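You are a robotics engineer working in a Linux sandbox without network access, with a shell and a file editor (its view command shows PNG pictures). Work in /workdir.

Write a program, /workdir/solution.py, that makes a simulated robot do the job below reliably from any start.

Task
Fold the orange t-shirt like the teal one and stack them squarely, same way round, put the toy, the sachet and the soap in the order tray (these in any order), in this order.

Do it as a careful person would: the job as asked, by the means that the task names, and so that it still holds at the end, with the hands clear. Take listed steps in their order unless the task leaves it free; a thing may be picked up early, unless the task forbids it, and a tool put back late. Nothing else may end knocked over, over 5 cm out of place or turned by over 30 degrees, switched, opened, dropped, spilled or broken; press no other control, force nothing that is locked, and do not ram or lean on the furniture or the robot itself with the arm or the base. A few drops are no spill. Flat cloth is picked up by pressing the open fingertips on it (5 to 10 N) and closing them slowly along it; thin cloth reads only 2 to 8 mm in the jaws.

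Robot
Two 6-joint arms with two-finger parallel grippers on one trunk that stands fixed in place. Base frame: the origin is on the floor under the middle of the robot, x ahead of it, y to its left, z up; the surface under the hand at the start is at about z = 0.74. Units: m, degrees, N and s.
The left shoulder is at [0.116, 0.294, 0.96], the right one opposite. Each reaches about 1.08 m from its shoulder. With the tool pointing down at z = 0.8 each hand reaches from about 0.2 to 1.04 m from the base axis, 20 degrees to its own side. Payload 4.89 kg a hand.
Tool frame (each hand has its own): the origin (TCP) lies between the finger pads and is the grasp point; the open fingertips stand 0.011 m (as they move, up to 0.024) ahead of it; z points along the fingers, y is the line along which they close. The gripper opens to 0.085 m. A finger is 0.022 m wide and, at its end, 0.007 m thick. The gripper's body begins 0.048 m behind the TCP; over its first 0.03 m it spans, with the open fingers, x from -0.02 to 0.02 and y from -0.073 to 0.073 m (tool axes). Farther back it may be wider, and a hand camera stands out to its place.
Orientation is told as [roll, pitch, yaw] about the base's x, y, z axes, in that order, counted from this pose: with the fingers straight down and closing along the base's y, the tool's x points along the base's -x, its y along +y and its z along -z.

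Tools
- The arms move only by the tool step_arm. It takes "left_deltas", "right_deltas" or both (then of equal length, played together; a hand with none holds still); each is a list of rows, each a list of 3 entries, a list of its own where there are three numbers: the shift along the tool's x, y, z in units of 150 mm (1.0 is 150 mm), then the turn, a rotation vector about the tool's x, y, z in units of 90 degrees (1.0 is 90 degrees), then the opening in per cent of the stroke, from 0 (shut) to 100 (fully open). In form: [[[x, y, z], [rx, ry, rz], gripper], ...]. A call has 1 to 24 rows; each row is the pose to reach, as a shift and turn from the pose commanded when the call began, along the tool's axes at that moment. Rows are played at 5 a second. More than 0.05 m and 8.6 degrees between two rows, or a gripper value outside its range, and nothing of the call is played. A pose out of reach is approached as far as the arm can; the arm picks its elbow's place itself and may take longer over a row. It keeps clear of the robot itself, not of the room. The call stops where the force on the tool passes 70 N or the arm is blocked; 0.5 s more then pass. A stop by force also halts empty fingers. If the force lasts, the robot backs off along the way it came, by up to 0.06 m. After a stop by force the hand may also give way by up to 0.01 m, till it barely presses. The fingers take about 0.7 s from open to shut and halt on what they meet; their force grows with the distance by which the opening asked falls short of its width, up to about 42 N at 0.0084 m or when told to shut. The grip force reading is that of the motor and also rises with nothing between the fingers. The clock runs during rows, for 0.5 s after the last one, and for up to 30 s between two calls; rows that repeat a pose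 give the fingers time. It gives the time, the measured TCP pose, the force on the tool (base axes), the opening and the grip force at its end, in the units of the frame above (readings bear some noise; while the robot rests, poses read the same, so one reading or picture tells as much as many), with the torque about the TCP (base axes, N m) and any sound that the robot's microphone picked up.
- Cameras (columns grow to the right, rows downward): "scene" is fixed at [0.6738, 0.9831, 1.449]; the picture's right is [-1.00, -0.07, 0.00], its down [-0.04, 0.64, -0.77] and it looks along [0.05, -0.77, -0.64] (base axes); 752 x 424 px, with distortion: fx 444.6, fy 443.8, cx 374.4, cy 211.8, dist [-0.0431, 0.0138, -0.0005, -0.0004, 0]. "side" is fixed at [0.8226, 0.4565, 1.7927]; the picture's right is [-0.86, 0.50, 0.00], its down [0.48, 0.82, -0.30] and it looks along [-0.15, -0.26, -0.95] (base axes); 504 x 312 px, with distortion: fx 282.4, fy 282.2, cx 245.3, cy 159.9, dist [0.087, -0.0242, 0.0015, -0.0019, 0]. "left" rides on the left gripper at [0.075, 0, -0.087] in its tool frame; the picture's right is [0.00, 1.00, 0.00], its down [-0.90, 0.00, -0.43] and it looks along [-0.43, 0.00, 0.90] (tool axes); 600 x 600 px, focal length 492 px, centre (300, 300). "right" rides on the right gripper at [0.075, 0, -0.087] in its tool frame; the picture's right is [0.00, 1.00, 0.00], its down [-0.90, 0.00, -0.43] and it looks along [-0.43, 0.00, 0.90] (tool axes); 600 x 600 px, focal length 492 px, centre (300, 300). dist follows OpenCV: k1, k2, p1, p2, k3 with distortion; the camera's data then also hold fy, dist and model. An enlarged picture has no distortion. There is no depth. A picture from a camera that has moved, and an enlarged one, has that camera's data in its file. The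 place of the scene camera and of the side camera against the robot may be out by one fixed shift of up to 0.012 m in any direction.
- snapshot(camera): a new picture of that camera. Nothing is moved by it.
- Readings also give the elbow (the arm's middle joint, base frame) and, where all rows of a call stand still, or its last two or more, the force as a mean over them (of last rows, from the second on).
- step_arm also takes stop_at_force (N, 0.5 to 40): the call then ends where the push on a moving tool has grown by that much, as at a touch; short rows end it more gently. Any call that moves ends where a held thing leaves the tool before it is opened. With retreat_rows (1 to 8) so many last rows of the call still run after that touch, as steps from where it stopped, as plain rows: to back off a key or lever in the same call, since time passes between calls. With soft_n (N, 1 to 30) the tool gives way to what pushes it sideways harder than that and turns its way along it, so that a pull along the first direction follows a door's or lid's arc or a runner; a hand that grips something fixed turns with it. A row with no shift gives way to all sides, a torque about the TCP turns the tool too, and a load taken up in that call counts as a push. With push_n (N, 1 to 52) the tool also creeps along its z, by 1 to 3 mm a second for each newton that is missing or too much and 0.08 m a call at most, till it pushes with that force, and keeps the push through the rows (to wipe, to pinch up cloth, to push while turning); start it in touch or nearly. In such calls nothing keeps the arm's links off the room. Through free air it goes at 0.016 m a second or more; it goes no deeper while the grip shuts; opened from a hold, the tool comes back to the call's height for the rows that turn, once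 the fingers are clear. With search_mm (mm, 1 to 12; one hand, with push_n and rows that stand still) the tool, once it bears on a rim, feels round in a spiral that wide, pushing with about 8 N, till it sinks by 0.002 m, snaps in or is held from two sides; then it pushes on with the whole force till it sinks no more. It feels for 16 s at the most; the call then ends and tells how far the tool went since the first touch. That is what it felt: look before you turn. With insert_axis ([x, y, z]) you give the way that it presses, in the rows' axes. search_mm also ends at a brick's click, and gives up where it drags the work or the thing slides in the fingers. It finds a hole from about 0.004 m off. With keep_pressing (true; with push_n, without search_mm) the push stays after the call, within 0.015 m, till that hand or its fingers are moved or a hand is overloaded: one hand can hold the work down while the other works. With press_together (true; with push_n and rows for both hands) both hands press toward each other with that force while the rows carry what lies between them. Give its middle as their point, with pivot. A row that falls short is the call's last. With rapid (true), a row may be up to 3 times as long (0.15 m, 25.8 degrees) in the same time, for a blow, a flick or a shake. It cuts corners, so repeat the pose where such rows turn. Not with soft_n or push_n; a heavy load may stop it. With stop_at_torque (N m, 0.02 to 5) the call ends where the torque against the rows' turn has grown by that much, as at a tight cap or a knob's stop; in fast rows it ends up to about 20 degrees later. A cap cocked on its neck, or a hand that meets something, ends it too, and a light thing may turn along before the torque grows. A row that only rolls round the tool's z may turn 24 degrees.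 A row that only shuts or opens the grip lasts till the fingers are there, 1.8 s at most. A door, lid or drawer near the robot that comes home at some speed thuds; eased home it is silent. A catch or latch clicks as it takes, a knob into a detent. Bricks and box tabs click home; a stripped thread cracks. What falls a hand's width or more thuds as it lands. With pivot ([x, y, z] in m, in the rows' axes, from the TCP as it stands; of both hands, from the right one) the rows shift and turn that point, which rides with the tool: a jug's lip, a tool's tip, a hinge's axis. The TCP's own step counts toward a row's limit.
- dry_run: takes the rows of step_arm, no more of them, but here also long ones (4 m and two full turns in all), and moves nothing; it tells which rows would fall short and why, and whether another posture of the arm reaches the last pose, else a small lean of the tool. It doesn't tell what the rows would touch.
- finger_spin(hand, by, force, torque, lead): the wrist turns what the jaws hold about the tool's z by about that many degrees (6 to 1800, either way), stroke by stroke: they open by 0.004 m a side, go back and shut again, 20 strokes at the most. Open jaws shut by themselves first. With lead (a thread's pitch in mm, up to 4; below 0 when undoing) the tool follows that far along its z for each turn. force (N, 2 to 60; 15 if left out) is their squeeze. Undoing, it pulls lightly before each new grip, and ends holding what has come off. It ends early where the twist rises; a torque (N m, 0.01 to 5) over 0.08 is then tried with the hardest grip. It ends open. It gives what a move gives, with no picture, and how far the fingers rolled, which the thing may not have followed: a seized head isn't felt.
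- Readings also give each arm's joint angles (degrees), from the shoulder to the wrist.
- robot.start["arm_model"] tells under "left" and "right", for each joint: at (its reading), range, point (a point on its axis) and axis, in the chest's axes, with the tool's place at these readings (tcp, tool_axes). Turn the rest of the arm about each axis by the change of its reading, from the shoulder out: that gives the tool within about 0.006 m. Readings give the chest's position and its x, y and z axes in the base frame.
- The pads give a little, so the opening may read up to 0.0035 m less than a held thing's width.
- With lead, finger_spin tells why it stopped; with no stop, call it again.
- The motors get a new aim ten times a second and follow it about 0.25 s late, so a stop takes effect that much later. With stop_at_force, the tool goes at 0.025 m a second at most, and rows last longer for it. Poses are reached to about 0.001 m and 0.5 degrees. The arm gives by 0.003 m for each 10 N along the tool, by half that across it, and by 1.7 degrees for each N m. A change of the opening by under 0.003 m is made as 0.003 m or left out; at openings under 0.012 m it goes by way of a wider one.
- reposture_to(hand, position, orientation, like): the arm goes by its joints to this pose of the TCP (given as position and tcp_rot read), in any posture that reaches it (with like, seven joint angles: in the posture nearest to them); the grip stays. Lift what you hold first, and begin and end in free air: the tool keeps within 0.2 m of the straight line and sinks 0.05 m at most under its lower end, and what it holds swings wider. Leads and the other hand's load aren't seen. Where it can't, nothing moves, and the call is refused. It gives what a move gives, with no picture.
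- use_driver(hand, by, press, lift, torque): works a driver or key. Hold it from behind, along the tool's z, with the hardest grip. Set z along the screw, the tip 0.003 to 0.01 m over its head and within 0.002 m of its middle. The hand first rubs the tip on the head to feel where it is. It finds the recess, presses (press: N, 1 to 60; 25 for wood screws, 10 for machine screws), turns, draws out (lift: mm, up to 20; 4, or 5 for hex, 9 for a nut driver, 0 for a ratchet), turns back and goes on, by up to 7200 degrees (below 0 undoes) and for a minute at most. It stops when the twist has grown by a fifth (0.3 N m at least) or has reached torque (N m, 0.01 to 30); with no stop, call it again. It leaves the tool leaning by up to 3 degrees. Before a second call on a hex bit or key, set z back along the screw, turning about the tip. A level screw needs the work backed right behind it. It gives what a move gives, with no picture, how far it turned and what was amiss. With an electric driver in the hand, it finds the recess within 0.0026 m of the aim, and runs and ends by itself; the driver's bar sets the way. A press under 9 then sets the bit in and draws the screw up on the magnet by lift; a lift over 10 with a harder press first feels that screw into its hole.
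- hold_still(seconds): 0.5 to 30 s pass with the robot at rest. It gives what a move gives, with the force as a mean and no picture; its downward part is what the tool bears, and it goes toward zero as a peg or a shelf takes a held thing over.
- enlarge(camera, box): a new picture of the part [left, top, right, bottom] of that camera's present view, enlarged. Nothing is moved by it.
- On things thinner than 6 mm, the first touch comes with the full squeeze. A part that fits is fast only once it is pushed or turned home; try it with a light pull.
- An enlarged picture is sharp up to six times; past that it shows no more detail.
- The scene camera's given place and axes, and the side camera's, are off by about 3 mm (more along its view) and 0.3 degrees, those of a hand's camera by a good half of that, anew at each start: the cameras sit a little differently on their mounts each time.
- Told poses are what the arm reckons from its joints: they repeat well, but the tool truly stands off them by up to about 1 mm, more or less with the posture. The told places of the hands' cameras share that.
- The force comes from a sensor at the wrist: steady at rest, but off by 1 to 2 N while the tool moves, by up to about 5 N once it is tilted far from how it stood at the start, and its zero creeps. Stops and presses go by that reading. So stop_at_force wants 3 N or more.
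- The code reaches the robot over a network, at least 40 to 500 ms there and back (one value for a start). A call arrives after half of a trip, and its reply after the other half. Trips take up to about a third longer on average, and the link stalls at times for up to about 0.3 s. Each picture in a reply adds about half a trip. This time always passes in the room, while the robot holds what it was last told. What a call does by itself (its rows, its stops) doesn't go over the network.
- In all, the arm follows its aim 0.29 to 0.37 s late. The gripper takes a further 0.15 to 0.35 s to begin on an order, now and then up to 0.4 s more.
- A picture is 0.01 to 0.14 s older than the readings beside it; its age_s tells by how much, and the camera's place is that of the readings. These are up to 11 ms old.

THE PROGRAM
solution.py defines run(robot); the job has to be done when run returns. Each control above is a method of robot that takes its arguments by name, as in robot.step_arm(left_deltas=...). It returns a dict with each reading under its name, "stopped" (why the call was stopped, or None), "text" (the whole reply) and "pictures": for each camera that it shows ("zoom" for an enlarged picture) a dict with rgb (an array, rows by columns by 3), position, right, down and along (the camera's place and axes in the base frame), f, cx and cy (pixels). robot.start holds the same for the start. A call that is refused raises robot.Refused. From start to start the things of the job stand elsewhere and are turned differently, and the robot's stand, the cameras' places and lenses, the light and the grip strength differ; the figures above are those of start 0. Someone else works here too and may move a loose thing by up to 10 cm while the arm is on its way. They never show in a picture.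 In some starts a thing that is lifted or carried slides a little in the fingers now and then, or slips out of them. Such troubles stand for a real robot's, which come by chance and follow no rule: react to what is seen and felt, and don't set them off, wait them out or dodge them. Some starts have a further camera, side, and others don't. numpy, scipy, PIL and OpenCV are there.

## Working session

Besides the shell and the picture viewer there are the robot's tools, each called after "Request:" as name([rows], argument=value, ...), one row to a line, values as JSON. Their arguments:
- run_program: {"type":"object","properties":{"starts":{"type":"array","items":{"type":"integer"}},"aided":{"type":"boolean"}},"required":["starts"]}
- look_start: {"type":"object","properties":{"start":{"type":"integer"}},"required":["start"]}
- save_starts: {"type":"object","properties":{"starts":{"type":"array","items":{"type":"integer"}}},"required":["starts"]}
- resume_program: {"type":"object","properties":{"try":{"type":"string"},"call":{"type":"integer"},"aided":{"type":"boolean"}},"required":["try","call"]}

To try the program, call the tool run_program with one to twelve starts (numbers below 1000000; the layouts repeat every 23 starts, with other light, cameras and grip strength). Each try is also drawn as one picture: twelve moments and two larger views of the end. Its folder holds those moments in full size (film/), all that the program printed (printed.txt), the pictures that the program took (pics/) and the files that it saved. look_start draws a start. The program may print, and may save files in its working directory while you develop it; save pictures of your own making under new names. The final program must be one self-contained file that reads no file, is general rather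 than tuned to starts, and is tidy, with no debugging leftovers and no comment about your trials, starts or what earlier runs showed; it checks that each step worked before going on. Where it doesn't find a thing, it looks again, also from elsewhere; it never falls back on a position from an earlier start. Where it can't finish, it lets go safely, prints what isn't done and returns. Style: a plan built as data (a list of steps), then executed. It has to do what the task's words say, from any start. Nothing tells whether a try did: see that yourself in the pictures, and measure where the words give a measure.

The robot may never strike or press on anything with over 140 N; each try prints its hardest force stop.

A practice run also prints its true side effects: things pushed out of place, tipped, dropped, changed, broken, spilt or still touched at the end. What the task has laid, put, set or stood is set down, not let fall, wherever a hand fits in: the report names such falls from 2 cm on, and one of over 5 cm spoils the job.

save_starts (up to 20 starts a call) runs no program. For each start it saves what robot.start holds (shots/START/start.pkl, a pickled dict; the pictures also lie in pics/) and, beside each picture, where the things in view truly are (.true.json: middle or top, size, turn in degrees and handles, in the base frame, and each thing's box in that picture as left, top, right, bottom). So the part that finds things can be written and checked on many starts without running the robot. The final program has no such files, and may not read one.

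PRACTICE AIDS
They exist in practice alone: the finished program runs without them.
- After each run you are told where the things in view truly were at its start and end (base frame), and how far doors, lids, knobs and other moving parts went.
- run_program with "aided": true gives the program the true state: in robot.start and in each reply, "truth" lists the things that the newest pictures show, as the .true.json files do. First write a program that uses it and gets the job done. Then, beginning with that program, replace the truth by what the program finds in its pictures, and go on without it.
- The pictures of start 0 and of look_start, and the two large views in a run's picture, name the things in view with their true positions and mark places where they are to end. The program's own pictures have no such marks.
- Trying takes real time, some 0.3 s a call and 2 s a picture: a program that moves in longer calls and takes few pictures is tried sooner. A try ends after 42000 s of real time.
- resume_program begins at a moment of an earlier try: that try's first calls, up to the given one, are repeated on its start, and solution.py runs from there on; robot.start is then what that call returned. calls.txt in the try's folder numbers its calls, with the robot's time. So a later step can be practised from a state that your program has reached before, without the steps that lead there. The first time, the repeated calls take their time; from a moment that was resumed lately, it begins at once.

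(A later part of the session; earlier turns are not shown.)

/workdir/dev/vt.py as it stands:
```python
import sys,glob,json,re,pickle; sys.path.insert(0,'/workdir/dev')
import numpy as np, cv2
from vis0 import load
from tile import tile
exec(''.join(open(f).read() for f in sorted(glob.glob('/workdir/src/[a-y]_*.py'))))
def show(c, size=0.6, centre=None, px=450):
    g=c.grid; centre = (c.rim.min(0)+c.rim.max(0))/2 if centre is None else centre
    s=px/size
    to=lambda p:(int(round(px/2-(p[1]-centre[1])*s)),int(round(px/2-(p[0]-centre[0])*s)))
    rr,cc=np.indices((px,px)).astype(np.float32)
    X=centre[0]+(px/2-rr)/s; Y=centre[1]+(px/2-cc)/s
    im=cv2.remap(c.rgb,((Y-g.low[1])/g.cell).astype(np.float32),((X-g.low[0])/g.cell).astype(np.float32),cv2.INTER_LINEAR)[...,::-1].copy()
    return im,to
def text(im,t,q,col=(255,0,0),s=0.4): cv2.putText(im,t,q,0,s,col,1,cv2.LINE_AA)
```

```bash
cd /workdir; cat src/f_fold.py src/g_things.py dev/e7.py dev/devkit.py dev/build.sh
```

```text
# ---------------------------------------------------------------- folding and stacking

def along_far_fold(cloth, frame):
    """The frame set on the far fold and the hem as they lie, and how far that fold strays from a straight line."""
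    run, _ = frame.read(cloth.rim)
    origin, along, stray = cloth.side(frame.origin, frame.along, frame.out, run.min() + 0.05, run.max() - 0.07)
    frame = Frame(origin, along, -across(along))
    run, reach = frame.read(cloth.rim)
    hem = (run < run.min() + 0.06) & (reach < -0.04) & (reach > -0.17)
    if not hem.any():
        raise Trouble("the hem is not where it should be")
    frame.origin = frame.place(np.median(run[hem]), 0.0)
    return frame, stray


def lies_ready(job, cloth):
    """Whether the shirt lies on its front, straight, with the far side folded in as far as it should be."""
    try:
        frame, stray = along_far_fold(cloth, job.frame)
    except Trouble:
        return False
    neck = cloth.neck(frame.along)
    cuff = frame.read(cloth.farthest(-frame.out))
    hem = frame.read(cloth.farthest(-frame.out - frame.along))
    log("READY stray", stray, "neck", None if neck is None else np.array(frame.read(neck)), "cuff", np.array(cuff), "hem", np.array(hem),
        "moved", np.array(job.frame.read(frame.origin)), "turn", wrap(bearing(frame.along) - bearing(job.frame.along)))
    if neck is None or cloth.print_area() > 2e-4:
        return False
    length, middle = frame.read(neck)
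    job.frame, job.middle, job.length = frame, -middle, length
    return (stray < 0.03 and abs(length - LENGTH) < 0.025 and abs(-middle - FOLD_HALF) < 0.025
            and abs(middle - cuff[1] - CUFF_HALF) < 0.04)


def corner_pinch(cloth, direction, inset, opening, tilt):
    """A pinch at the corner that stands out most in a direction."""
    point = cloth.farthest(direction)
    tips = [tip for tip in cloth.tips() if np.linalg.norm(tip.point - point) < 0.015]
    point, out = (tips[0].point, tips[0].out) if tips else (point, unit(direction))
    return CornerPinch(point, out, inset, opening, tilt)


def take_at(arms, choices, turn=0.0):
    """Takes the cloth with the first pair of pinches that the arms can reach."""
    for pinches in choices:
        if plan_pinches(pinches, {h: turn for h in HANDS}):
            return take(arms, pinches, 3)
    raise Trouble("the edges of the shirt cannot be reached")


def fold_near_side(job):
    """Draws the shirt smooth and toward the robot by its near cuff and hem corner, then folds that side in."""
    cloth, frame = job.cloth, job.frame
    width = np.clip(2 * job.middle, 0.198, 0.208)
    hold = take_at(job.arms, [{"left": corner_pinch(cloth, 0.2 * frame.along - frame.out, 0.012, 36.0, 25),
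                               "right": corner_pinch(cloth, -frame.along - frame.out, 0.012, 36.0, 25)}])
    runs, grips = (dict(zip(HANDS, both)) for both in frame.read(np.array([hold.grips[h] for h in HANDS])))
    shift = max(0.04, frame.place(0.0, -width)[0] - max(job.edge + 0.06, 0.51))
    hold.carry(*({h: at(frame.place(runs[h], grips[h] - drawn), TABLE + height) for h in HANDS}
                 for drawn, height in ((0.008, 0.016), (shift, 0.02))), step=0.03)
    slack = {"left": 0.015, "right": 0.006}
    flap = {h: slack[h] - width - grips[h] for h in HANDS}
    loss, rest = {"left": 0.03, "right": 0.004}, {"left": 0.018, "right": 0.008}

    def folded(part, height):
        return {h: at(frame.place(runs[h], slack[h] - shift - width + part * flap[h] - max(part, 0.0) * loss[h]),
                      TABLE + rest[h] + height * flap[h]) for h in HANDS}

    hold.carry(folded(-0.6, 0.5), folded(0.0, 0.75), folded(0.55, 0.52), folded(0.9, 0.18), folded(1.0, 0.0), step=0.035, lean=-NEAR_LEAN * frame.out)
    hold.let_go(0.012 * frame.out)
    job.cloth = cloth = look_at_shirt(job, 0.008)
    job.frame, stray = along_far_fold(cloth, frame)
    origin, along, near_stray = cloth.side(job.frame.origin, job.frame.along, -job.frame.out, 0.03, LENGTH - 0.06)
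    widths = [-job.frame.read(origin + run * along)[1] for run in (0.0, 0.43)]
    neck = cloth.neck(job.frame.along)
    log("STRIP want", width, "widths", np.array(widths), "stray", stray, near_stray, "length", job.frame.read(cloth.rim)[0].max(),
        "neck", None if neck is None else np.array(job.frame.read(neck)), "shift", shift, "moved", np.array(frame.read(job.frame.origin)),
        "turn", wrap(bearing(job.frame.along) - bearing(frame.along)))


def centred(cloth, frame):
    """The frame set in the middle of a piece with two straight sides, and that piece's length."""
    run, _ = frame.read(cloth.rim)
    far, near = (cloth.side(frame.origin, frame.along, out, run.min() + 0.04, run.max() - 0.06) for out in (frame.out, -frame.out))
    along = unit(far[1] + near[1])
    frame = Frame((far[0] + near[0]) / 2, along, -across(along))
    run, _ = frame.read(cloth.rim)
    return Frame(frame.place((run.min() + run.max()) / 2, 0.0), frame.along, frame.out), np.ptp(run)


def sides_near(cloth, frame, end):
    """The points of the far and of the near side that stand out most, a little way from one end."""
    band = cloth.rim[np.abs(cloth.rim @ end - (cloth.rim @ end).max() + 0.06) < 0.03]
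    return band[np.argmax(band @ frame.out)], band[np.argmin(band @ frame.out)]


def end_pinches(cloth, frame, end, far_hand, bite, thickness, tilt):
    """Pinches of one end, a little way in from its two sides."""
    far, near = sides_near(cloth, frame, end)
    return {far_hand: EdgePinch(cloth, far - 0.028 * frame.out, end, bite, thickness, tilt),
            OTHER[far_hand]: EdgePinch(cloth, near + 0.028 * frame.out, end, bite, thickness, tilt)}


def fold_in_half(job):
    """Takes the strip by its hem and lays the hem on the shoulders."""
    cloth = job.cloth
    frame, length = centred(cloth, job.frame)
    neck = cloth.neck(frame.along)
    collar = length / 2 - 0.01 if neck is None else frame.read(neck)[0]
    hold = take_at(job.arms, (end_pinches(cloth, frame, -frame.along, "right", HEM_BITE, 0.004, tilt) for tilt in (HEM_TILT, 6, 0, -8)))
    job.arms.picture("right")
    runs, reaches_ = (dict(zip(HANDS, both)) for both in frame.read(np.array([hold.grips[h] for h in HANDS])))
    aside = frame.read(sum(sides_near(cloth, frame, frame.along)) / 2)[1] - np.mean(list(reaches_.values()))
    goal = collar - HEM_BITE - 0.006

    def station(part, height):
        return {h: at(frame.place(runs[h] + part * (goal - runs[h]), reaches_[h] + part * aside), TABLE + height) for h in HANDS}

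    hold.carry(station(0.02, 0.035), station(0.2, 0.12), station(0.5, 0.17), station(0.78, 0.125), station(0.95, 0.055), station(1.0, 0.018),
               step=0.04, lean=UPRIGHT)
    job.arms.picture("right")
    hold.let_go(HEM_SWEEP * frame.along)
    job.cloth = cloth = look_at_shirt(job, 0.014)
    job.frame = frame
    run, reach = frame.read(cloth.rim)
    log("PACKET run", run.min(), run.max(), "collar", collar, "reach", reach.min(), reach.max(), "size", np.ptp(run), np.ptp(reach), "area", cloth.area)


def find_pile(job):
    """Measures where the teal shirt lies and which way its collar points."""
    box, picture = measure(job.arms, "teal", 0.5, job.pile.centre if job.pile else None)
    job.heading = max((box.yaw + turn for turn in (0, 90, 180, 270)),
                      key=lambda heading: collar_marks(picture, box, heading) + 0.005 * math.cos(math.radians(heading)))
    job.pile = box
    log("PILE", box.centre, job.heading)


def stack(job):
    """Takes the packet by one end, turns it while it hangs and lays it on the pile with its other face up."""
    cloth = job.cloth
    find_pile(job)
    frame, length = centred(cloth, job.frame)
    end = 1.0 if CARRY != "fold" else -1.0
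    if CARRY == "corner":
        choices = [{h: corner_pinch(cloth, frame.along + SIDE[h] * frame.out, 0.028, 68.0, TILT) for h in HANDS}]
        for h in HANDS:
            choices[0][h].out = unit(frame.along + SIDE[h] * frame.out)
    else:
        choices = (end_pinches(cloth, frame, end * frame.along, "left", BITE, 0.009, tilt) for tilt in (TILT, 20, 10, 0))
    ahead, turn = way(job.heading), wrap(job.heading - bearing(-frame.along))
    hold = take_at(job.arms, choices, turn)
    job.arms.picture("right")
    target = Frame(job.pile.centre, ahead, across(ahead))
    places = {h: frame.read(hold.grips[h]) for h in HANDS}
    hang = length / 2 + abs(np.mean([run for run, _ in places.values()]))

    def station(where, back, height):
        return {h: at(where.place(run - end * back, reach), TABLE + height) for h, (run, reach) in places.items()}

    top = PILE_TOP - TABLE
    hold.carry(station(frame, 0.0, 0.035), station(frame, 0.2 * hang, 0.55 * hang), station(frame, 0.6 * hang, hang + top + 0.02), step=0.04, lean=UPRIGHT)
    job.arms.picture("scene")
    hold.swing_to(station(target, hang + 0.045, hang + top + 0.03), {h: turn for h in HANDS}, step=0.04)
    job.arms.picture("scene")
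    hold.carry(station(target, hang + 0.005, top + hang - 0.015), station(target, 0.6 * hang, top + 0.65 * hang), station(target, 0.3 * hang, top + 0.38 * hang),
               station(target, 0.1 * hang, top + 0.16 * hang), station(target, 0.0, top + 0.012), step=0.03)
    job.arms.picture("scene")
    job.arms.picture("left")
    hold.let_go(SWEEP * end * ahead)
    job.arms.hurry({"right": [(job.arms.position["right"] + 0.04 * UP,), (vec(job.near + 0.05, -0.3, 1.1), tool(), 100)],
                    "left": [(job.arms.position["left"] + 0.04 * UP,), (job.arms.position["left"] + 0.12 * UP,)]})
    look_at_stack(job)


def look_at_stack(job):
    picture = look_at(job.arms, job.pile.centre, 0.5)
    cloth = Cloth(picture, Grid(job.pile.centre - 0.25, job.pile.centre + 0.25, 0.001), PILE_TOP + 0.01)
    run, reach = Frame(job.pile.centre, way(job.heading), across(way(job.heading))).read(cloth.rim)
    log("STACKED run", run.min(), run.max(), "reach", reach.min(), reach.max(), "size", np.ptp(run), np.ptp(reach), "area", cloth.area)
    job.arms.picture("scene")


# ---------------------------------------------------------------- small things into the tray

GOODS = ("soap", "sachet", "toy")
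TRAY_FLOOR = 0.004
TRAY_HALF = 0.072
CARRY_HEIGHT = 0.046
GRIP_HEIGHT = 0.005


class Tray:
    """The order tray; its first axis is the one that points away from the robot."""

    def __init__(self, box, heading):
        self.centre, self.heading = box.centre, heading + wrap(box.yaw - heading, 90)
        self.axes = np.array([way(self.heading), across(way(self.heading))])

    def inside(self, points):
        return (np.asarray(points) - self.centre) @ self.axes.T

    def outside(self, place):
        return self.centre + np.asarray(place) @ self.axes

    def holds(self, box):
        return box is not None and np.abs(self.inside(box.corners())).max() < TRAY_HALF + 0.008

    def free_place(self, name, wish, others):
        """The place nearest to the wish with room for a thing and for the fingers at its sides."""
        grid = Grid((-0.1, -0.1), (0.1, 0.1), 0.001)
        free = (np.abs(grid.xy).max(2) < TRAY_HALF).astype(np.uint8)
        for box in others:
            cv2.fillConvexPoly(free, grid.index(self.inside(box.corners()))[:, ::-1].round().astype(np.int32), 0)
        room = ndimage.distance_transform_edt(free) * grid.cell
        length, width = SHAPES[name][:2]
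        run, aside = np.abs(np.mgrid[-40:41, -40:41]) * grid.cell
        shape = (run <= length / 2) & (aside <= width / 2) | (run <= 0.02) & (aside <= width / 2 + 0.008)
        room = cv2.erode(room.astype(np.float32), shape.astype(np.uint8))
        score = np.minimum(room, 0.006) - 0.03 * np.linalg.norm(grid.xy - wish, axis=2)
        return grid.place(np.unravel_index(np.argmax(score), grid.shape))


def lean_for(xy, yaw, least=0.0):
    """The least lean with which the left hand reaches down to a place, and how far behind it the fingers grip."""
    for lean in np.arange(least, 46.0, 2.5):
        behind = 0.017 * np.clip((lean - 10) / 15, 0, 1)
        axes, tips = tool(yaw, lean), at(xy - behind * way(yaw), TABLE + 0.01)
        if all(reaches("left", tips - 0.022 * axes[:, 2] + rise * UP, axes) for rise in (0.0, CARRY_HEIGHT)):
            break
    return lean, behind


def survey_tray(job):
    """Looks into the tray; returns the footprints of the goods that lie in it."""
    box, picture = measure(job.arms, "tray", 0.30, job.seen.get("tray"))
    job.tray = Tray(box, job.tray.heading if job.tray else outward("left", box.centre))
    job.seen["tray"] = box.centre
    boxes = {name: find_box(picture, name, 0.5, TABLE + TRAY_FLOOR) for name in GOODS}
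    return {name: box for name, box in boxes.items() if job.tray.holds(box)}


def hover_over(job, name, lean, behind):
    """Brings the open hand over a thing, following it if it has moved; returns its middle, its heading and tool axes."""
    arms, box = job.arms, search(job.arms, name, job.seen["tray"] - vec(0.15, 0.0))
    for _ in range(5):
        ahead = outward("left", box.centre)
        yaw = ahead + wrap(box.yaw - ahead, 180)
        axes = tool(yaw, lean_for(box.centre, yaw, lean)[0])
        spot = box.centre - behind * way(yaw)
        arms.hurry({"left": [(tcp_over(at(spot, TABLE + 0.085), axes, 100), axes, 100)]})
        seen = find_box(arms.picture("left"), name, 0.3)
        if seen and np.linalg.norm(seen.centre - box.centre) < 0.012 and abs(wrap(seen.yaw - yaw, 180)) < 8:
            yaw += wrap(seen.yaw - yaw, 180)
            return seen.centre, yaw, tool(yaw, lean_for(box.centre, yaw, lean)[0])
        box = seen or search(arms, name, box.centre)
    raise Trouble("the %s does not stay in view" % name)


def grips(arms, name):
    return arms.width["left"] > SHAPES[name][1] - 0.009 and arms.reply["left_grasp_force"] > 6


def pick_up(job, name, lean, behind):
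    """Grips a thing no harder than needed and lifts it; returns where its near bottom edge is in tool axes."""
    arms, (length, width) = job.arms, SHAPES[name][:2]
    centre, yaw, axes = hover_over(job, name, lean, behind)
    low = tcp_over(at(centre - behind * way(yaw), TABLE + GRIP_HEIGHT), axes, 100 * width / STROKE)
    arms.move({"left": [(low + 0.03 * UP, axes, 100 * (width + 0.013) / STROKE, 4), (None, None, None, 2)]})
    if arms.move({"left": [(low,)]}, stop_at_force=6):
        raise Trouble("the fingers met something beside the %s" % name)
    for squeeze in (0.003, 0.0065):
        arms.move({"left": [(None, None, 100 * (width - squeeze) / STROKE)]})
        if grips(arms, name):
            break
    job.way_back = [(low + CARRY_HEIGHT * UP, axes), (low + 0.001 * UP, axes)]
    arms.move({"left": [(low + CARRY_HEIGHT * UP, None, None, 3)]})
    if not grips(arms, name):
        raise Trouble("the %s did not come up" % name)
    return axes.T @ (at(centre - length / 2 * way(yaw), TABLE) - low)


def release(arms):
    arms.move({"left": [(None, None, 100 * (arms.width["left"] + 0.007) / STROKE)]})
    arms.move({"left": [(arms.position["left"] - 0.05 * arms.axes["left"][:, 2],)]})


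def set_down(job, name, place, lean, heel):
    """Carries the held thing low over the rim and lowers it to the tray's floor; if it meets something, puts it back."""
    arms, tray = job.arms, job.tray
    axes = tool(tray.heading, lean)
    low = at(tray.outside(place - vec(SHAPES[name][0] / 2, 0.0)), TABLE + TRAY_FLOOR + 0.001) - axes @ heel
    high = low + (CARRY_HEIGHT - TRAY_FLOOR) * UP
    arms.move({"left": [(high, axes)]}, step=0.03)
    if not grips(arms, name):
        raise Trouble("the %s slipped out of the fingers" % name)
    arms.move({"left": [(low,)]}, stop_at_force=4)
    if arms.position["left"][2] > low[2] + 0.012:
        arms.move({"left": [(high,), job.way_back[0]]}, step=0.03)
        arms.move({"left": job.way_back[1:]}, stop_at_force=4)
        release(arms)
        raise Trouble("the %s met something on its way into the tray" % name)
    release(arms)


def put_in_tray(job, name, wish):
    inside = survey_tray(job)
    if name not in inside:
        place = job.tray.free_place(name, vec(*wish), inside.values())
        lean, behind = lean_for(job.tray.outside(place), job.tray.heading)
        log("PLACE", name, place, lean, behind, job.tray.centre, job.tray.heading, list(inside))
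        set_down(job, name, place, lean, pick_up(job, name, min(lean, 10.0), behind))
        if name not in survey_tray(job):
            raise Trouble("the %s is not in the tray" % name)
ROUNDS = 5
NEAR_LEAN = (38, 20)[START % 2]
HEM_TILT, HEM_BITE, HEM_SWEEP = [(6, 0.028, 0.03), (20, 0.028, 0.012), (6, 0.022, 0.012)][START % 3]
CARRY, TILT, BITE, SWEEP = [
    ('open', 10, 0.045, 0.05), ('fold', 10, 0.04, 0.01), ('open', 35, 0.04, 0.01), ('open', 10, 0.045, 0.01),
    ('corner', 15, 0, 0.0), ('open', 35, 0.04, 0.05), ('fold', 10, 0.03, 0.04), ('open', 20, 0.036, 0.04),
    ('fold', 30, 0.04, 0.01), ('open', 45, 0.036, 0.03), ('corner', 15, 0, 0.02), ('open', 20, 0.05, 0.05)][START % 12]

class Job:
    def __init__(self, robot):
        self.R = Logged(robot); self.arms = Arms(self.R); self.seen = {}; self.tray = self.pile = self.frame = None; self.released = []

def pat(J):
    A = J.arms; f = Frame(J.pile.centre, way(J.heading), across(way(J.heading)))
    axes = tool(J.heading, 0)
    P = lambda r, s, h: (tcp_over(at(f.place(r, s), PILE_TOP + h), axes, 100), axes, 100)
    spots = [(-0.09, -0.04), (-0.09, 0.04), (-0.02, 0.0), (0.05, 0.0)]
    A.hurry({'left': [P(*spots[0], 0.08)]})
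    A.move({'left': [P(*s, h) for s in spots for h in (0.07, 0.012, 0.012, 0.07)]})
    look_at_stack(J)

def goods(J):
    for name, wish in (('soap', (0.034, -0.003)), ('sachet', (-0.035, 0.034)), ('toy', (-0.028, -0.041))):
        for k in range(3):
            try:
                put_in_tray(J, name, wish); break
            except Trouble as e:
                print(e); log('TROUBLE', e); J.arms.move({'left': [(None, None, 70)]})
    print(list(survey_tray(J)))

def run(robot):
    J = Job(robot); A = J.arms
    try:
        A.hurry({'right': [(vec(0.5, -0.3, 1.15), tool(), 100)]})
        find_pile(J)
        side = J.pile.corners()[:, 0].min()
        J.edge, J.near, J.left = side - 0.03, max(side + 0.01, 0.48), min(J.pile.corners()[:, 1].min() - 0.06, 0.12)
        log('near', J.near, 'left', J.left, NEAR_LEAN, HEM_TILT, HEM_BITE, HEM_SWEEP, CARRY, TILT, BITE, SWEEP)
        for step in (open_shirt, fold_near_side, fold_in_half, stack) + ((pat,) if START % 4 == 3 else ()) + (() if 'mock' in os.getcwd() else (goods,)):
            log('STEP', step.__name__)
            step(J)
        print('done')
    except Trouble as e:
        log('TROUBLE', e); print(e)
    except Exception:
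        log(traceback.format_exc()); print('EXC')


# development helpers: logging wrapper round the robot
import time, os, re, pickle, traceback
START = int(re.search(r'start(\d+)', os.getcwd()).group(1)) if 'start' in os.getcwd() else -1
EDGES = {0: .42, 1: .57, 2: .22, 3: .52, 4: .37, 5: .27, 6: .47, 7: .37, 8: .37, 9: .42, 10: .47, 11: .42}
def log(*a):
    with open('log.txt', 'a') as f:
        print(*[np.round(x, 3) if isinstance(x, (np.ndarray, float, np.floating)) else x for x in a], file=f)
class Logged:
    def __init__(self, robot):
        self._r = robot; self.start = robot.start; self.Refused = robot.Refused; self.n = 0; self.t0 = time.time(); self.truth = robot.start.get('truth'); self.t = 0
    def __getattr__(self, name):
        f = getattr(self._r, name)
        def call(**k):
            t0 = time.time(); r = f(**k); self.n += 1
            self.t = r.get('t') or self.t
            if r.get('truth'): self.truth = r['truth']
            if name == 'step_arm':
                rows = len(k.get('left_deltas') or k.get('right_deltas'))
                s = ' | '.join(f"{h[0]} {np.round(r[h+'_position'],3).tolist()} {[round(x) for x in r[h+'_tcp_rot']]} F{r[h+'_contact_force']} w{r[h+'_width']} g{r[h+'_grasp_force']}" for h in ('left', 'right') if h + '_deltas' in k)
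                extra = [l for l in r['text'].split('\n') if l.strip() and not re.match(r'(t:|left_|right_|chest|left joints|right joints)', l)]
                log(f"[{self.n}] {rows}r t={r['t']} real={time.time()-t0:.0f} {s} {'STOP ' + r['stopped'][:90] if r['stopped'] else ''} {extra if extra and not r['stopped'] else ''}".replace(', ', ','))
            elif name in ('snapshot', 'enlarge'):
                log(f"[{self.n}] {name} {k.get('camera')} t={r.get('t')} real={time.time()-t0:.0f}")
                if k.get('camera') in ('scene', 'right'): self.say()
            elif name != 'dry_run':
                log(f"[{self.n}] {name} real={time.time()-t0:.0f} {r['text'][:300]}")
            return r
        return call
    def thing(self, name='orange t-shirt'):
        for t in self.truth or []:
            if t['name'] == name: return t
    def say(self):
        t = self.thing()
        if t: log('   TRUTH', t.get('own_corners'), 'neck', t.get('neck'), 'open', t.get('lies_open'), 'top', t.get('top_z'))
#!/bin/bash
# build.sh experiment.py : core + devkit + experiment
cd /workdir; cat src/[a-y]_*.py dev/devkit.py "$1" > solution.py; python3 -m py_compile solution.py && date
```

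```bash
cd /workdir; cat dev/stk.py dev/tops.py; for s in 5 7 10; do echo == $s; grep -E "READY|HOLD|TROUBLE|LOOK|taut|near " runs/012_start$s/log.txt | cut -c1-250; done
```

```text
# stk.py RUN cols px starts... : strip, packet and stacked views
exec(open('/workdir/dev/vt.py').read())
run=sys.argv[1]; cols=int(sys.argv[2]); px=int(sys.argv[3]); ims=[]
G=Grid((0.1,-0.7),(1.2,0.8),0.001)
def marks(im,to):
    for x in np.arange(0.2,1.3,0.1):
        for y in np.arange(-0.8,0.8,0.1): cv2.drawMarker(im,to((x,y)),(255,0,0),cv2.MARKER_CROSS,5,1)
        text(im,f'{x:.1f}',(2,to((x,0))[1]))
    for y in np.arange(-0.8,0.8,0.1): text(im,f'{y:.1f}',(to((0,y))[0]-10,px-4))
for s in sys.argv[4:]:
    d=f'/workdir/runs/{run}_start{s}'; L=open(d+'/log.txt').read().split('\n')
    cnt={'left':0,'right':0,'scene':0}; last={}; want=[]
    for l in L:
        m=re.match(r'\[\d+\] snapshot (\w+)',l)
        if m: cnt[m.group(1)]+=1
        if l.startswith('STEP fold_near'): want.append(('right',cnt['right'],0.745,0.56))
        if l.startswith('STRIP'): want.append(('right',cnt['right'],0.748,0.56))
        if l.startswith('PACKET'): want.append(('right',cnt['right'],0.755,0.36))
        if l.startswith('STACKED') and want[-1][0]!='left': want.append(('left',cnt['left'],0.795,0.36))
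    for k in range(4):
        if k>=len(want): ims.append(np.zeros((px,px,3),np.uint8)); continue
        cam,n,z,size=want[k]; f=sorted(glob.glob(d+f'/pics/*_{cam}.png'))[n]
        c=Cloth(load(f),G,z); im,to=show(c,size,px=px); text(im,f'{s}:{f.split("/")[-1][:3]} {c.area:.3f}',(4,14),(0,0,255),0.5); marks(im,to); ims.append(im)
tile(ims,'/workdir/dev/t.png',cols,px)
# tops.py RUN cols px last starts... : the last few top views of each start
exec(open('/workdir/dev/vt.py').read())
run=sys.argv[1]; cols=int(sys.argv[2]); px=int(sys.argv[3]); sel=eval('slice('+sys.argv[4]+')'); ims=[]
G=Grid((0.2,-0.8),(1.3,0.6),0.001)
for s in sys.argv[5:]:
    d=f'/workdir/runs/{run}_start{s}'
    fs=[f for f in sorted(glob.glob(d+'/pics/*_right.png'))[1:] if json.load(open(f[:-3]+'json')).get('position',[0,0,0])[2]>1.33]
    for f in fs[sel]:
        c=Cloth(load(f),G,0.746)
        if c.rim is None: continue
        im,to=show(c,0.56,px=px); text(im,f'{s}:{f[-13:-10]} {c.area:.3f}',(4,14),(0,0,255),0.5)
        for x in np.arange(0.2,1.3,0.1):
            for y in np.arange(-0.8,0.6,0.1): cv2.drawMarker(im,to((x,y)),(255,0,0),cv2.MARKER_CROSS,5,1)
            text(im,f'{x:.1f}',(2,to((x,0))[1]))
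        for y in np.arange(-0.8,0.6,0.1): text(im,f'{y:.1f}',(to((0,y))[0]-10,px-4))
        ims.append(im)
tile(ims,'/workdir/dev/t.png',cols,px)
== 5
near 0.48 left 0.12 20 6 0.022 0.012 open 35 0.04 0.05
LOOK area 0.033 print 0.0
HOLD corners [[0.69, -0.044], [0.477, -0.076]] [-141, -53] {'left': 51.10014171830332, 'right': 143.20739904162934}
taut 0.445
LOOK area 0.111 print 1.44
HOLD drape [[0.576, -0.037], [0.666, -0.422]] [-21, 55] {'left': -4.728690992065154, 'right': -4.728690992065154}
LOOK area 0.129 print 0.0
READY stray 0.002 neck None cuff [ 0.358 -0.358] hem [ 0.003 -0.262] moved [-0.015  0.021] turn 5.237
HOLD drape [[0.473, -0.011], [0.563, -0.368]] [-14, 33] {'left': -5.879709508996925, 'right': -5.879709508996925}
LOOK area 0.118 print 25.95
READY stray 0.003 neck [ 0.422 -0.065] cuff [ 0.359 -0.355] hem [-0.007 -0.259] moved [-0.     0.028] turn 7.258
HOLD drape [[0.472, -0.011], [0.577, -0.375]] [-3, 69] {'left': -7.101863938021793, 'right': -7.101863938021793}
LOOK area 0.122 print 0.0
READY stray 0.003 neck [ 0.438 -0.064] cuff [ 0.365 -0.354] hem [ 0.011 -0.266] moved [-0.003  0.015] turn 3.113
HOLD drape [[0.486, 0.019], [0.556, -0.339]] [-14, 41] {'left': -2.6329018494385963, 'right': -2.6329018494385963}
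LOOK area 0.118 print 23.17
READY stray 0.004 neck [ 0.424 -0.073] cuff [ 0.355 -0.363] hem [ 0.015 -0.269] moved [-0.001  0.018] turn 5.259
TROUBLE the shirt does not come to lie flat
== 7
near 0.48 left 0.12 20 20 0.028 0.012 open 20 0.036 0.04
LOOK area 0.034 print 0.0
HOLD corners [[0.65, -0.021], [0.488, -0.163]] [-110, -21] {'left': 20.087677112836445, 'right': 111.0394046074938}
taut 0.434
LOOK area 0.113 print 0.0
HOLD drape [[0.569, -0.05], [0.663, -0.432]] [-22, 55] {'left': -5.401149260188092, 'right': -5.401149260188092}
LOOK area 0.127 print 0.0
READY stray 0.005 neck None cuff [ 0.359 -0.355] hem [ 0.004 -0.265] moved [-0.004  0.022] turn 3.896
HOLD drape [[0.486, 0.006], [0.563, -0.352]] [-11, 42] {'left': -3.720790421471193, 'right': -3.720790421471193}
LOOK area 0.131 print 13.39
READY stray 0.004 neck [ 0.476 -0.076] cuff [ 0.37  -0.356] hem [ 0.015 -0.276] moved [-0.004  0.012] turn 2.38
HOLD drape [[0.488, 0.03], [0.545, -0.332]] [-21, 37] {'left': -0.6818527877940852, 'right': -0.6818527877940852}
LOOK area 0.116 print 0.0
READY stray 0.003 neck None cuff [ 0.353 -0.354] hem [ 0.006 -0.257] moved [-0.001  0.032] turn 6.611
HOLD drape [[0.481, -0.014], [0.58, -0.359]] [-5, 34] {'left': -7.873871105678219, 'right': -7.873871105678219}
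LOOK area 0.126 print 18.62
READY stray 0.003 neck [ 0.478 -0.09 ] cuff [ 0.344 -0.357] hem [ 0.04  -0.276] moved [-0.014  0.02 ] turn 2.528
TROUBLE the shirt does not come to lie flat
== 10
near 0.519 left 0.12 38 20 0.028 0.012 corner 15 0 0.02
LOOK area 0.033 print 0.0
HOLD corners [[0.863, 0.067], [0.658, 0.006]] [44, -44] {'left': 45.95362954494706, 'right': 134.3174231889443}
taut 0.443
LOOK area 0.121 print 0.0
HOLD shoulders [[0.622, -0.069], [0.937, 0.037]] [-7, 63] {'left': -83.20470771382853, 'right': -152.52888522091231}
taut 0.36
LOOK area 0.148 print 26.85
HOLD drape [[0.961, 0.053], [0.576, 0.051]] [-151, -62] {'left': 97.84893002689125, 'right': 97.84893002689125}
LOOK area 0.112 print 0.0
READY stray 0.003 neck None cuff [ 0.35 -0.35] hem [ 0.02  -0.273] moved [-0.009  0.032] turn 7.122
HOLD drape [[0.521, -0.026], [0.603, -0.357]] [-21, 41] {'left': -5.909512369355056, 'right': -5.909512369355056}
LOOK area 0.116 print 20.93
READY stray 0.002 neck None cuff [ 0.356 -0.351] hem [ 0.026 -0.285] moved [-0.004  0.015] turn 3.368
HOLD drape [[0.526, 0.009], [0.578, -0.325]] [-10, 40] {'left': -0.16745667552790167, 'right': -0.16745667552790167}
LOOK area 0.113 print 0.0
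READY stray 0.003 neck None cuff [ 0.336 -0.353] hem [ 0.027 -0.26 ] moved [-0.005  0.034] turn 7.337
TROUBLE the shirt does not come to lie flat
```

```bash
cd /workdir; for s in 0 1 11; do echo == $s; grep -vE "TRUTH|^tips" runs/012_start$s/log.txt | tail -32 | cut -c1-260; done
```

```text
== 0
[17] 16r t=38.9 real=170 l [0.869,0.033,0.777] [0,0,90] F[-0.2,-1.5,0.5] w0.004 g42.0 | r [0.872,-0.392,0.779] [0,0,90] F[-0.5,0.9,1.1] w0.0021 g42.0  
[18] 1r t=40.6 real=79 l [0.869,0.034,0.776] [0,0,90] F[-0.4,0.8,0.2] w0.0359 g0.1 | r [0.873,-0.393,0.778] [0,0,90] F[0.5,0.8,0.3] w0.0359 g0.0  
[19] 2r t=41.9 real=63 l [0.87,0.033,0.865] [0,0,90] F[-0.1,0.8,0.4] w0.0359 g0.1 | r [0.872,-0.393,0.868] [0,0,90] F[0.5,0.6,-0.4] w0.0359 g0.0  
[20] 7r t=44.4 real=8 l [0.511,0.301,1.079] [0,0,0] F[0.1,0.6,0.1] w0.0848 g0.1 | r [0.531,-0.16,1.33] [0,0,0] F[0.5,0.0,0.3] w0.0848 g0.1  
[21] snapshot right t=None real=1
LOOK area 0.114 print 0.0
HOLD drape [[0.576, -0.037], [0.649, -0.418]] [-24, 49] {'left': -2.5722054306373963, 'right': -2.5722054306373963}
[22] 7r t=47.7 real=8 l [0.59,-0.042,0.85] [0,0,-24] F[-0.7,0.4,0.6] w0.0336 g0.0 | r [0.659,-0.408,0.851] [0,0,49] F[0.3,0.7,0.1] w0.0336 g0.1  
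[23] snapshot left t=None real=2
pinch left [ 0.576 -0.035] adjusted [0.    0.002] yaw -23.642 lean [ 0. -0.]
[24] snapshot right t=None real=2
pinch right [ 0.648 -0.413] adjusted [-0.001  0.006] yaw 49.233 lean [0. 0.]
[25] 5r t=54.9 real=381 l [0.59,-0.042,0.767] [0,0,-24] F[-0.4,0.4,4.9] w0.004 g5.7 | r [0.658,-0.402,0.766] [0,0,49] F[0.7,0.5,3.1] w0.0032 g41.6  
[26] 2r t=57.2 real=164 l [0.59,-0.042,0.767] [0,0,-24] F[-0.1,0.5,1.6] w0.0032 g42.0  
[27] 17r t=61.4 real=187 l [0.335,0.046,1.292] [0,0,-26] F[-0.6,0.4,-1.2] w0.0032 g42.3 | r [0.299,-0.298,1.204] [0,0,47] F[1.2,-0.3,-0.7] w0.0032 g42.0  
[28] 17r t=65.9 real=186 l [0.876,-0.012,0.905] [4,-9,-27] F[0.7,1.2,0.7] w0.0032 g41.3 | r [0.845,-0.355,0.817] [0,0,47] F[0.0,0.5,-0.3] w0.0032 g41.8  
[29] 9r t=68.5 real=107 l [0.678,0.009,0.777] [0,0,-26] F[-0.1,1.0,0.4] w0.0032 g41.4 | r [0.756,-0.345,0.778] [0,0,46] F[0.4,0.4,0.4] w0.0032 g41.9  
[30] 1r t=70.0 real=62 l [0.678,0.009,0.777] [0,0,-26] F[-0.2,1.3,0.7] w0.0359 g0.1 | r [0.756,-0.345,0.778] [0,0,46] F[0.5,0.3,0.3] w0.0353 g0.1  
[31] 2r t=71.1 real=10 l [0.678,0.009,0.866] [0,0,-26] F[-0.6,0.6,-0.2] w0.0359 g0.1 | r [0.756,-0.345,0.866] [0,0,46] F[0.9,-0.2,-0.8] w0.0353 g0.1  
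[32] 6r t=73.9 real=7 l [0.511,0.3,1.081] [0,0,0] F[0.1,0.9,-0.1] w0.0853 g0.0 | r [0.532,-0.16,1.33] [0,0,0] F[0.1,0.3,0.0] w0.0853 g0.0  
[33] snapshot right t=None real=3
LOOK area 0.129 print 0.0
READY stray 0.007 neck [ 0.465 -0.092] cuff [ 0.353 -0.363] hem [-0.004 -0.267] moved [0.001 0.027] turn 6.349
STEP fold_near_side
[34] 6r t=78.0 real=9 l [0.47,-0.008,0.851] [0,-25,-13] F[0.2,0.7,1.1] w0.0309 g0.1 | r [0.568,-0.364,0.852] [0,-25,42] F[1.2,-0.3,-0.5] w0.0313 g0.1  
[35] snapshot left t=None real=2
pinch left [ 0.469 -0.009] adjusted [-0.    -0.001] yaw -12.847 lean [24.374 -5.559]
[36] snapshot right t=None real=2
pinch right [ 0.568 -0.364] adjusted [0.    0.003] yaw 41.798 lean [18.637 16.663]
[37] 4r t=81.0 real=107 l [0.472,-0.009,0.767] [0,-25,-13] F[-0.3,0.7,0.6] w0.0021 g41.9 | r [0.569,-0.363,0.766] [0,-25,42] F[1.4,-0.7,0.1] w0.0013 g41.8  
[38] 5r t=83.6 real=126 l [0.345,-0.009,0.786] [0,-25,-13] F[1.1,0.0,0.3] w0.0021 g42.0 | r [0.446,-0.367,0.786] [9,-25,40] F[1.5,-0.5,-0.4] w0.0008 g41.9  
TROUBLE the shirt slipped out of a hand
== 1
[35] snapshot left t=None real=2
pinch left [0.984 0.037] adjusted [-0.    -0.005] yaw 15.748 lean [28.874  8.142]
[36] snapshot right t=None real=2
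pinch right [0.602 0.039] adjusted [0.    0.001] yaw -61.279 lean [ 0. -0.]
[37] 5r t=75.2 real=323 l [0.965,0.021,0.768] [0,-30,16] F[-0.9,-1.7,5.9] w0.0024 g43.9 | r [0.608,0.026,0.766] [0,0,-62] F[-0.1,-0.4,3.1] w0.0036 g14.3  
[38] 19r t=80.8 real=243 l [0.461,0.026,1.294] [0,0,113] F[0.6,-0.4,-1.1] w0.002 g43.7 | r [0.424,-0.319,1.205] [0,0,36] F[0.0,-0.1,-0.2] w0.0036 g13.3  
[39] 17r t=85.2 real=168 l [0.99,-0.026,0.903] [-31,26,106] F[0.7,0.1,2.0] w0.002 g43.8 | r [0.969,-0.374,0.816] [0,0,36] F[-0.4,0.0,0.6] w0.0036 g13.7  
[40] 9r t=87.9 real=115 l [0.801,-0.011,0.778] [0,0,114] F[1.0,0.1,0.5] w0.002 g43.5 | r [0.88,-0.365,0.778] [0,0,36] F[0.1,-0.1,0.8] w0.0036 g13.4  
[41] 1r t=89.5 real=70 l [0.801,-0.011,0.778] [0,0,114] F[0.6,0.3,0.6] w0.036 g0.1 | r [0.88,-0.365,0.778] [0,0,36] F[-0.2,-0.2,0.8] w0.0356 g0.1  
[42] 2r t=90.7 real=36 l [0.801,-0.011,0.866] [0,0,114] F[0.0,-0.1,-0.5] w0.036 g0.1 | r [0.88,-0.365,0.866] [0,0,36] F[-0.1,-0.4,-0.1] w0.0356 g0.1  
[43] 6r t=92.8 real=5 l [0.634,0.28,1.08] [0,0,0] F[0.1,-0.6,-0.3] w0.0852 g0.0 | r [0.619,-0.183,1.33] [0,0,0] F[0.0,-0.2,0.4] w0.0848 g0.0  
[44] snapshot right t=None real=2
LOOK area 0.129 print 0.0
READY stray 0.007 neck [ 0.453 -0.103] cuff [ 0.351 -0.372] hem [ 0.007 -0.278] moved [-0.003  0.025] turn 7.631
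STEP fold_near_side
[45] 6r t=96.3 real=7 l [0.575,-0.043,0.85] [1,-25,-8] F[-0.2,-0.3,1.5] w0.0304 g0.1 | r [0.678,-0.385,0.851] [0,-25,46] F[0.2,-0.2,0.4] w0.03 g0.1  
[46] snapshot left t=None real=2
pinch left [ 0.57  -0.046] adjusted [-0.003 -0.003] yaw -7.781 lean [24.77  -3.385]
[47] snapshot right t=None real=3
pinch right [ 0.677 -0.389] adjusted [-0.    -0.003] yaw 45.77 lean [17.439 17.914]
[48] 4r t=99.7 real=71 l [0.573,-0.046,0.766] [0,-25,-8] F[0.2,-1.0,2.7] w0.0016 g44.2 | r [0.679,-0.388,0.767] [0,-25,46] F[-0.3,-0.1,1.2] w0.0 g32.8  
[49] 1r t=101.4 real=61 r [0.679,-0.388,0.767] [0,-25,46] F[-0.3,-0.4,0.7] w0.0308 g0.1  
[50] 2r t=102.6 real=44 r [0.678,-0.388,0.851] [0,-25,46] F[0.1,0.1,-0.2] w0.0308 g0.1  
[51] snapshot right t=None real=10
pinch right [ 0.676 -0.388] adjusted [-0.001  0.001] yaw 45.77 lean [17.439 17.914]
[52] 4r t=105.5 real=97 r [0.678,-0.387,0.766] [0,-25,46] F[-0.1,-0.6,1.5] w0.0 g35.4  
[53] 1r t=107.2 real=48 r [0.678,-0.387,0.766] [0,-25,46] F[-0.2,-0.2,1.4] w0.0308 g0.1  
[54] 2r t=108.3 real=29 r [0.677,-0.387,0.851] [0,-25,46] F[0.6,-0.4,0.1] w0.0308 g0.0  
[55] snapshot right t=None real=6
pinch right [ 0.677 -0.387] adjusted [0.    0.001] yaw 45.77 lean [17.439 17.914]
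[56] 5r t=111.4 real=82 r [0.679,-0.386,0.767] [0,-25,46] F[-7.0,-2.5,15.3] w0.0 g35.3  
TROUBLE the fingers did not catch the cloth
== 11
[35] snapshot right t=None real=2
pinch right [ 0.424 -0.186] adjusted [-0.005 -0.002] yaw 11.39 lean [0. 0.]
[36] 5r t=83.1 real=329 l [0.678,0.018,0.766] [0,0,-72] F[0.5,-0.1,4.3] w0.0043 g6.6 | r [0.438,-0.184,0.766] [0,0,12] F[0.5,-0.5,2.9] w0.0032 g33.0  
[37] 2r t=85.9 real=143 l [0.678,0.018,0.767] [0,0,-72] F[0.6,-0.4,1.6] w0.0032 g33.0  
[38] 17r t=90.2 real=184 l [0.363,0.014,1.214] [0,0,-90] F[-0.1,-0.5,-0.3] w0.0032 g33.2 | r [0.361,-0.276,1.213] [0,0,90] F[0.5,-0.4,-0.6] w0.0032 g32.0  
[39] 4r t=92.4 real=95 l [0.362,0.042,1.214] [0,0,-90] F[-0.1,-1.8,-0.1] w0.0032 g32.8 | r [0.361,-0.304,1.213] [0,0,90] F[0.1,1.8,-0.5] w0.0032 g32.7 STOP stopped in row 1 (right hand): the force on the tool changed by as much as was asked; the  
taut 0.331
[40] 17r t=96.6 real=183 l [0.899,0.035,0.778] [4,3,-90] F[0.6,-1.4,0.4] w0.0032 g32.2 | r [0.898,-0.298,0.774] [0,0,90] F[-0.2,0.6,0.1] w0.0032 g32.7  
[41] 1r t=98.2 real=65 l [0.9,0.034,0.778] [4,3,-90] F[0.4,-0.4,0.0] w0.036 g0.1 | r [0.898,-0.298,0.774] [0,0,90] F[0.1,-0.4,0.0] w0.0364 g0.1  
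[42] 2r t=99.4 real=26 l [0.893,0.035,0.866] [4,3,-90] F[0.1,-0.3,-0.8] w0.036 g0.0 | r [0.898,-0.298,0.862] [0,0,90] F[0.0,-0.6,-0.2] w0.0364 g0.2  
[43] 7r t=101.8 real=5 l [0.511,0.301,1.082] [0,0,0] F[-0.4,-0.1,0.4] w0.0853 g0.0 | r [0.53,-0.162,1.331] [0,0,0] F[0.4,-0.3,-0.6] w0.0848 g0.1  
[44] snapshot right t=None real=2
LOOK area 0.142 print 69.14
HOLD flank [[0.554, -0.301], [0.945, -0.27]] [65, 126] {'left': -94.59051234458866, 'right': -94.59051234458866}
[45] 8r t=105.3 real=5 l [0.56,-0.282,0.846] [1,10,65] F[0.0,0.4,0.3] w0.0336 g0.1  
[46] 7r t=107.3 real=3 r [0.931,-0.256,0.906] [0,0,125] F[-0.5,-0.5,0.3] w0.0344 g0.1  ['right hand out of reach,approached as far as the arm can: row 6 (row 6: the arm would meet the other arm; short by 0.008 m and 2.0 degrees)']
TROUBLE the hands did not get to the shirt
[47] 1r t=108.9 real=3 l [0.56,-0.282,0.847] [1,10,65] F[-0.1,0.1,0.3] w0.0508 g0.0 | r [0.932,-0.256,0.907] [0,0,125] F[-0.3,0.0,0.4] w0.0512 g0.0  
[48] 2r t=109.9 real=2 l [0.56,-0.282,0.846] [1,10,65] F[0.2,-0.1,-0.1] w0.0508 g0.0 | r [0.932,-0.256,0.914] [0,0,125] F[-0.1,0.0,-0.4] w0.0512 g0.0  ['left hand out of reach,approached as far as the arm can: row 1 (row 1: the arm would meet the other arm; sh
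[49] 13r t=113.4 real=8 l [0.509,0.3,1.078] [0,0,0] F[-0.2,-0.3,0.7] w0.0853 g0.1 | r [0.53,-0.159,1.329] [0,0,0] F[-0.2,0.0,-0.2] w0.0853 g0.0  
[50] snapshot right t=None real=2
LOOK area 0.142 print 69.03
HOLD flank [[0.555, -0.301], [0.945, -0.271]] [64, 123] {'left': -94.51233295480841, 'right': -94.51233295480841}
[51] 8r t=117.0 real=6 l [0.564,-0.282,0.848] [0,10,64] F[-0.5,-0.2,0.2] w0.034 g0.1  
[52] 7r t=119.2 real=4 r [0.933,-0.258,0.902] [0,0,122] F[-0.3,0.3,0.3] w0.0336 g0.0  ['right hand out of reach,approached as far as the arm can: row 6 (row 6: the arm would meet the other arm; short by 0.005 m and 1.0 degrees)']
TROUBLE the hands did not get to the shirt
[53] 1r t=120.6 real=2 l [0.564,-0.282,0.848] [0,10,64] F[-0.4,0.3,0.0] w0.0508 g0.0 | r [0.933,-0.258,0.902] [0,0,122] F[-0.3,0.2,0.4] w0.0508 g0.0  
[54] 2r t=121.6 real=3 l [0.564,-0.282,0.848] [0,10,64] F[-0.5,-0.1,0.1] w0.0508 g0.0 | r [0.933,-0.258,0.91] [0,0,122] F[-0.2,-0.1,0.0] w0.0508 g0.1  ['left hand out of reach,approached as far as the arm can: row 1 (row 1: the arm would meet the other arm; sh
[55] 13r t=125.1 real=5 l [0.511,0.299,1.081] [0,0,0] F[0.6,-0.4,-0.1] w0.0848 g0.1 | r [0.529,-0.16,1.33] [0,0,0] F[-0.2,-0.2,0.5] w0.0848 g0.0  
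[56] snapshot right t=None real=1
LOOK area 0.142 print 68.7
TROUBLE the shirt does not come to lie flat
```

```bash
cd /workdir; python3 dev/tops.py 012 5 380 "1,6" 5 7 10
```

```text
(no output)
```

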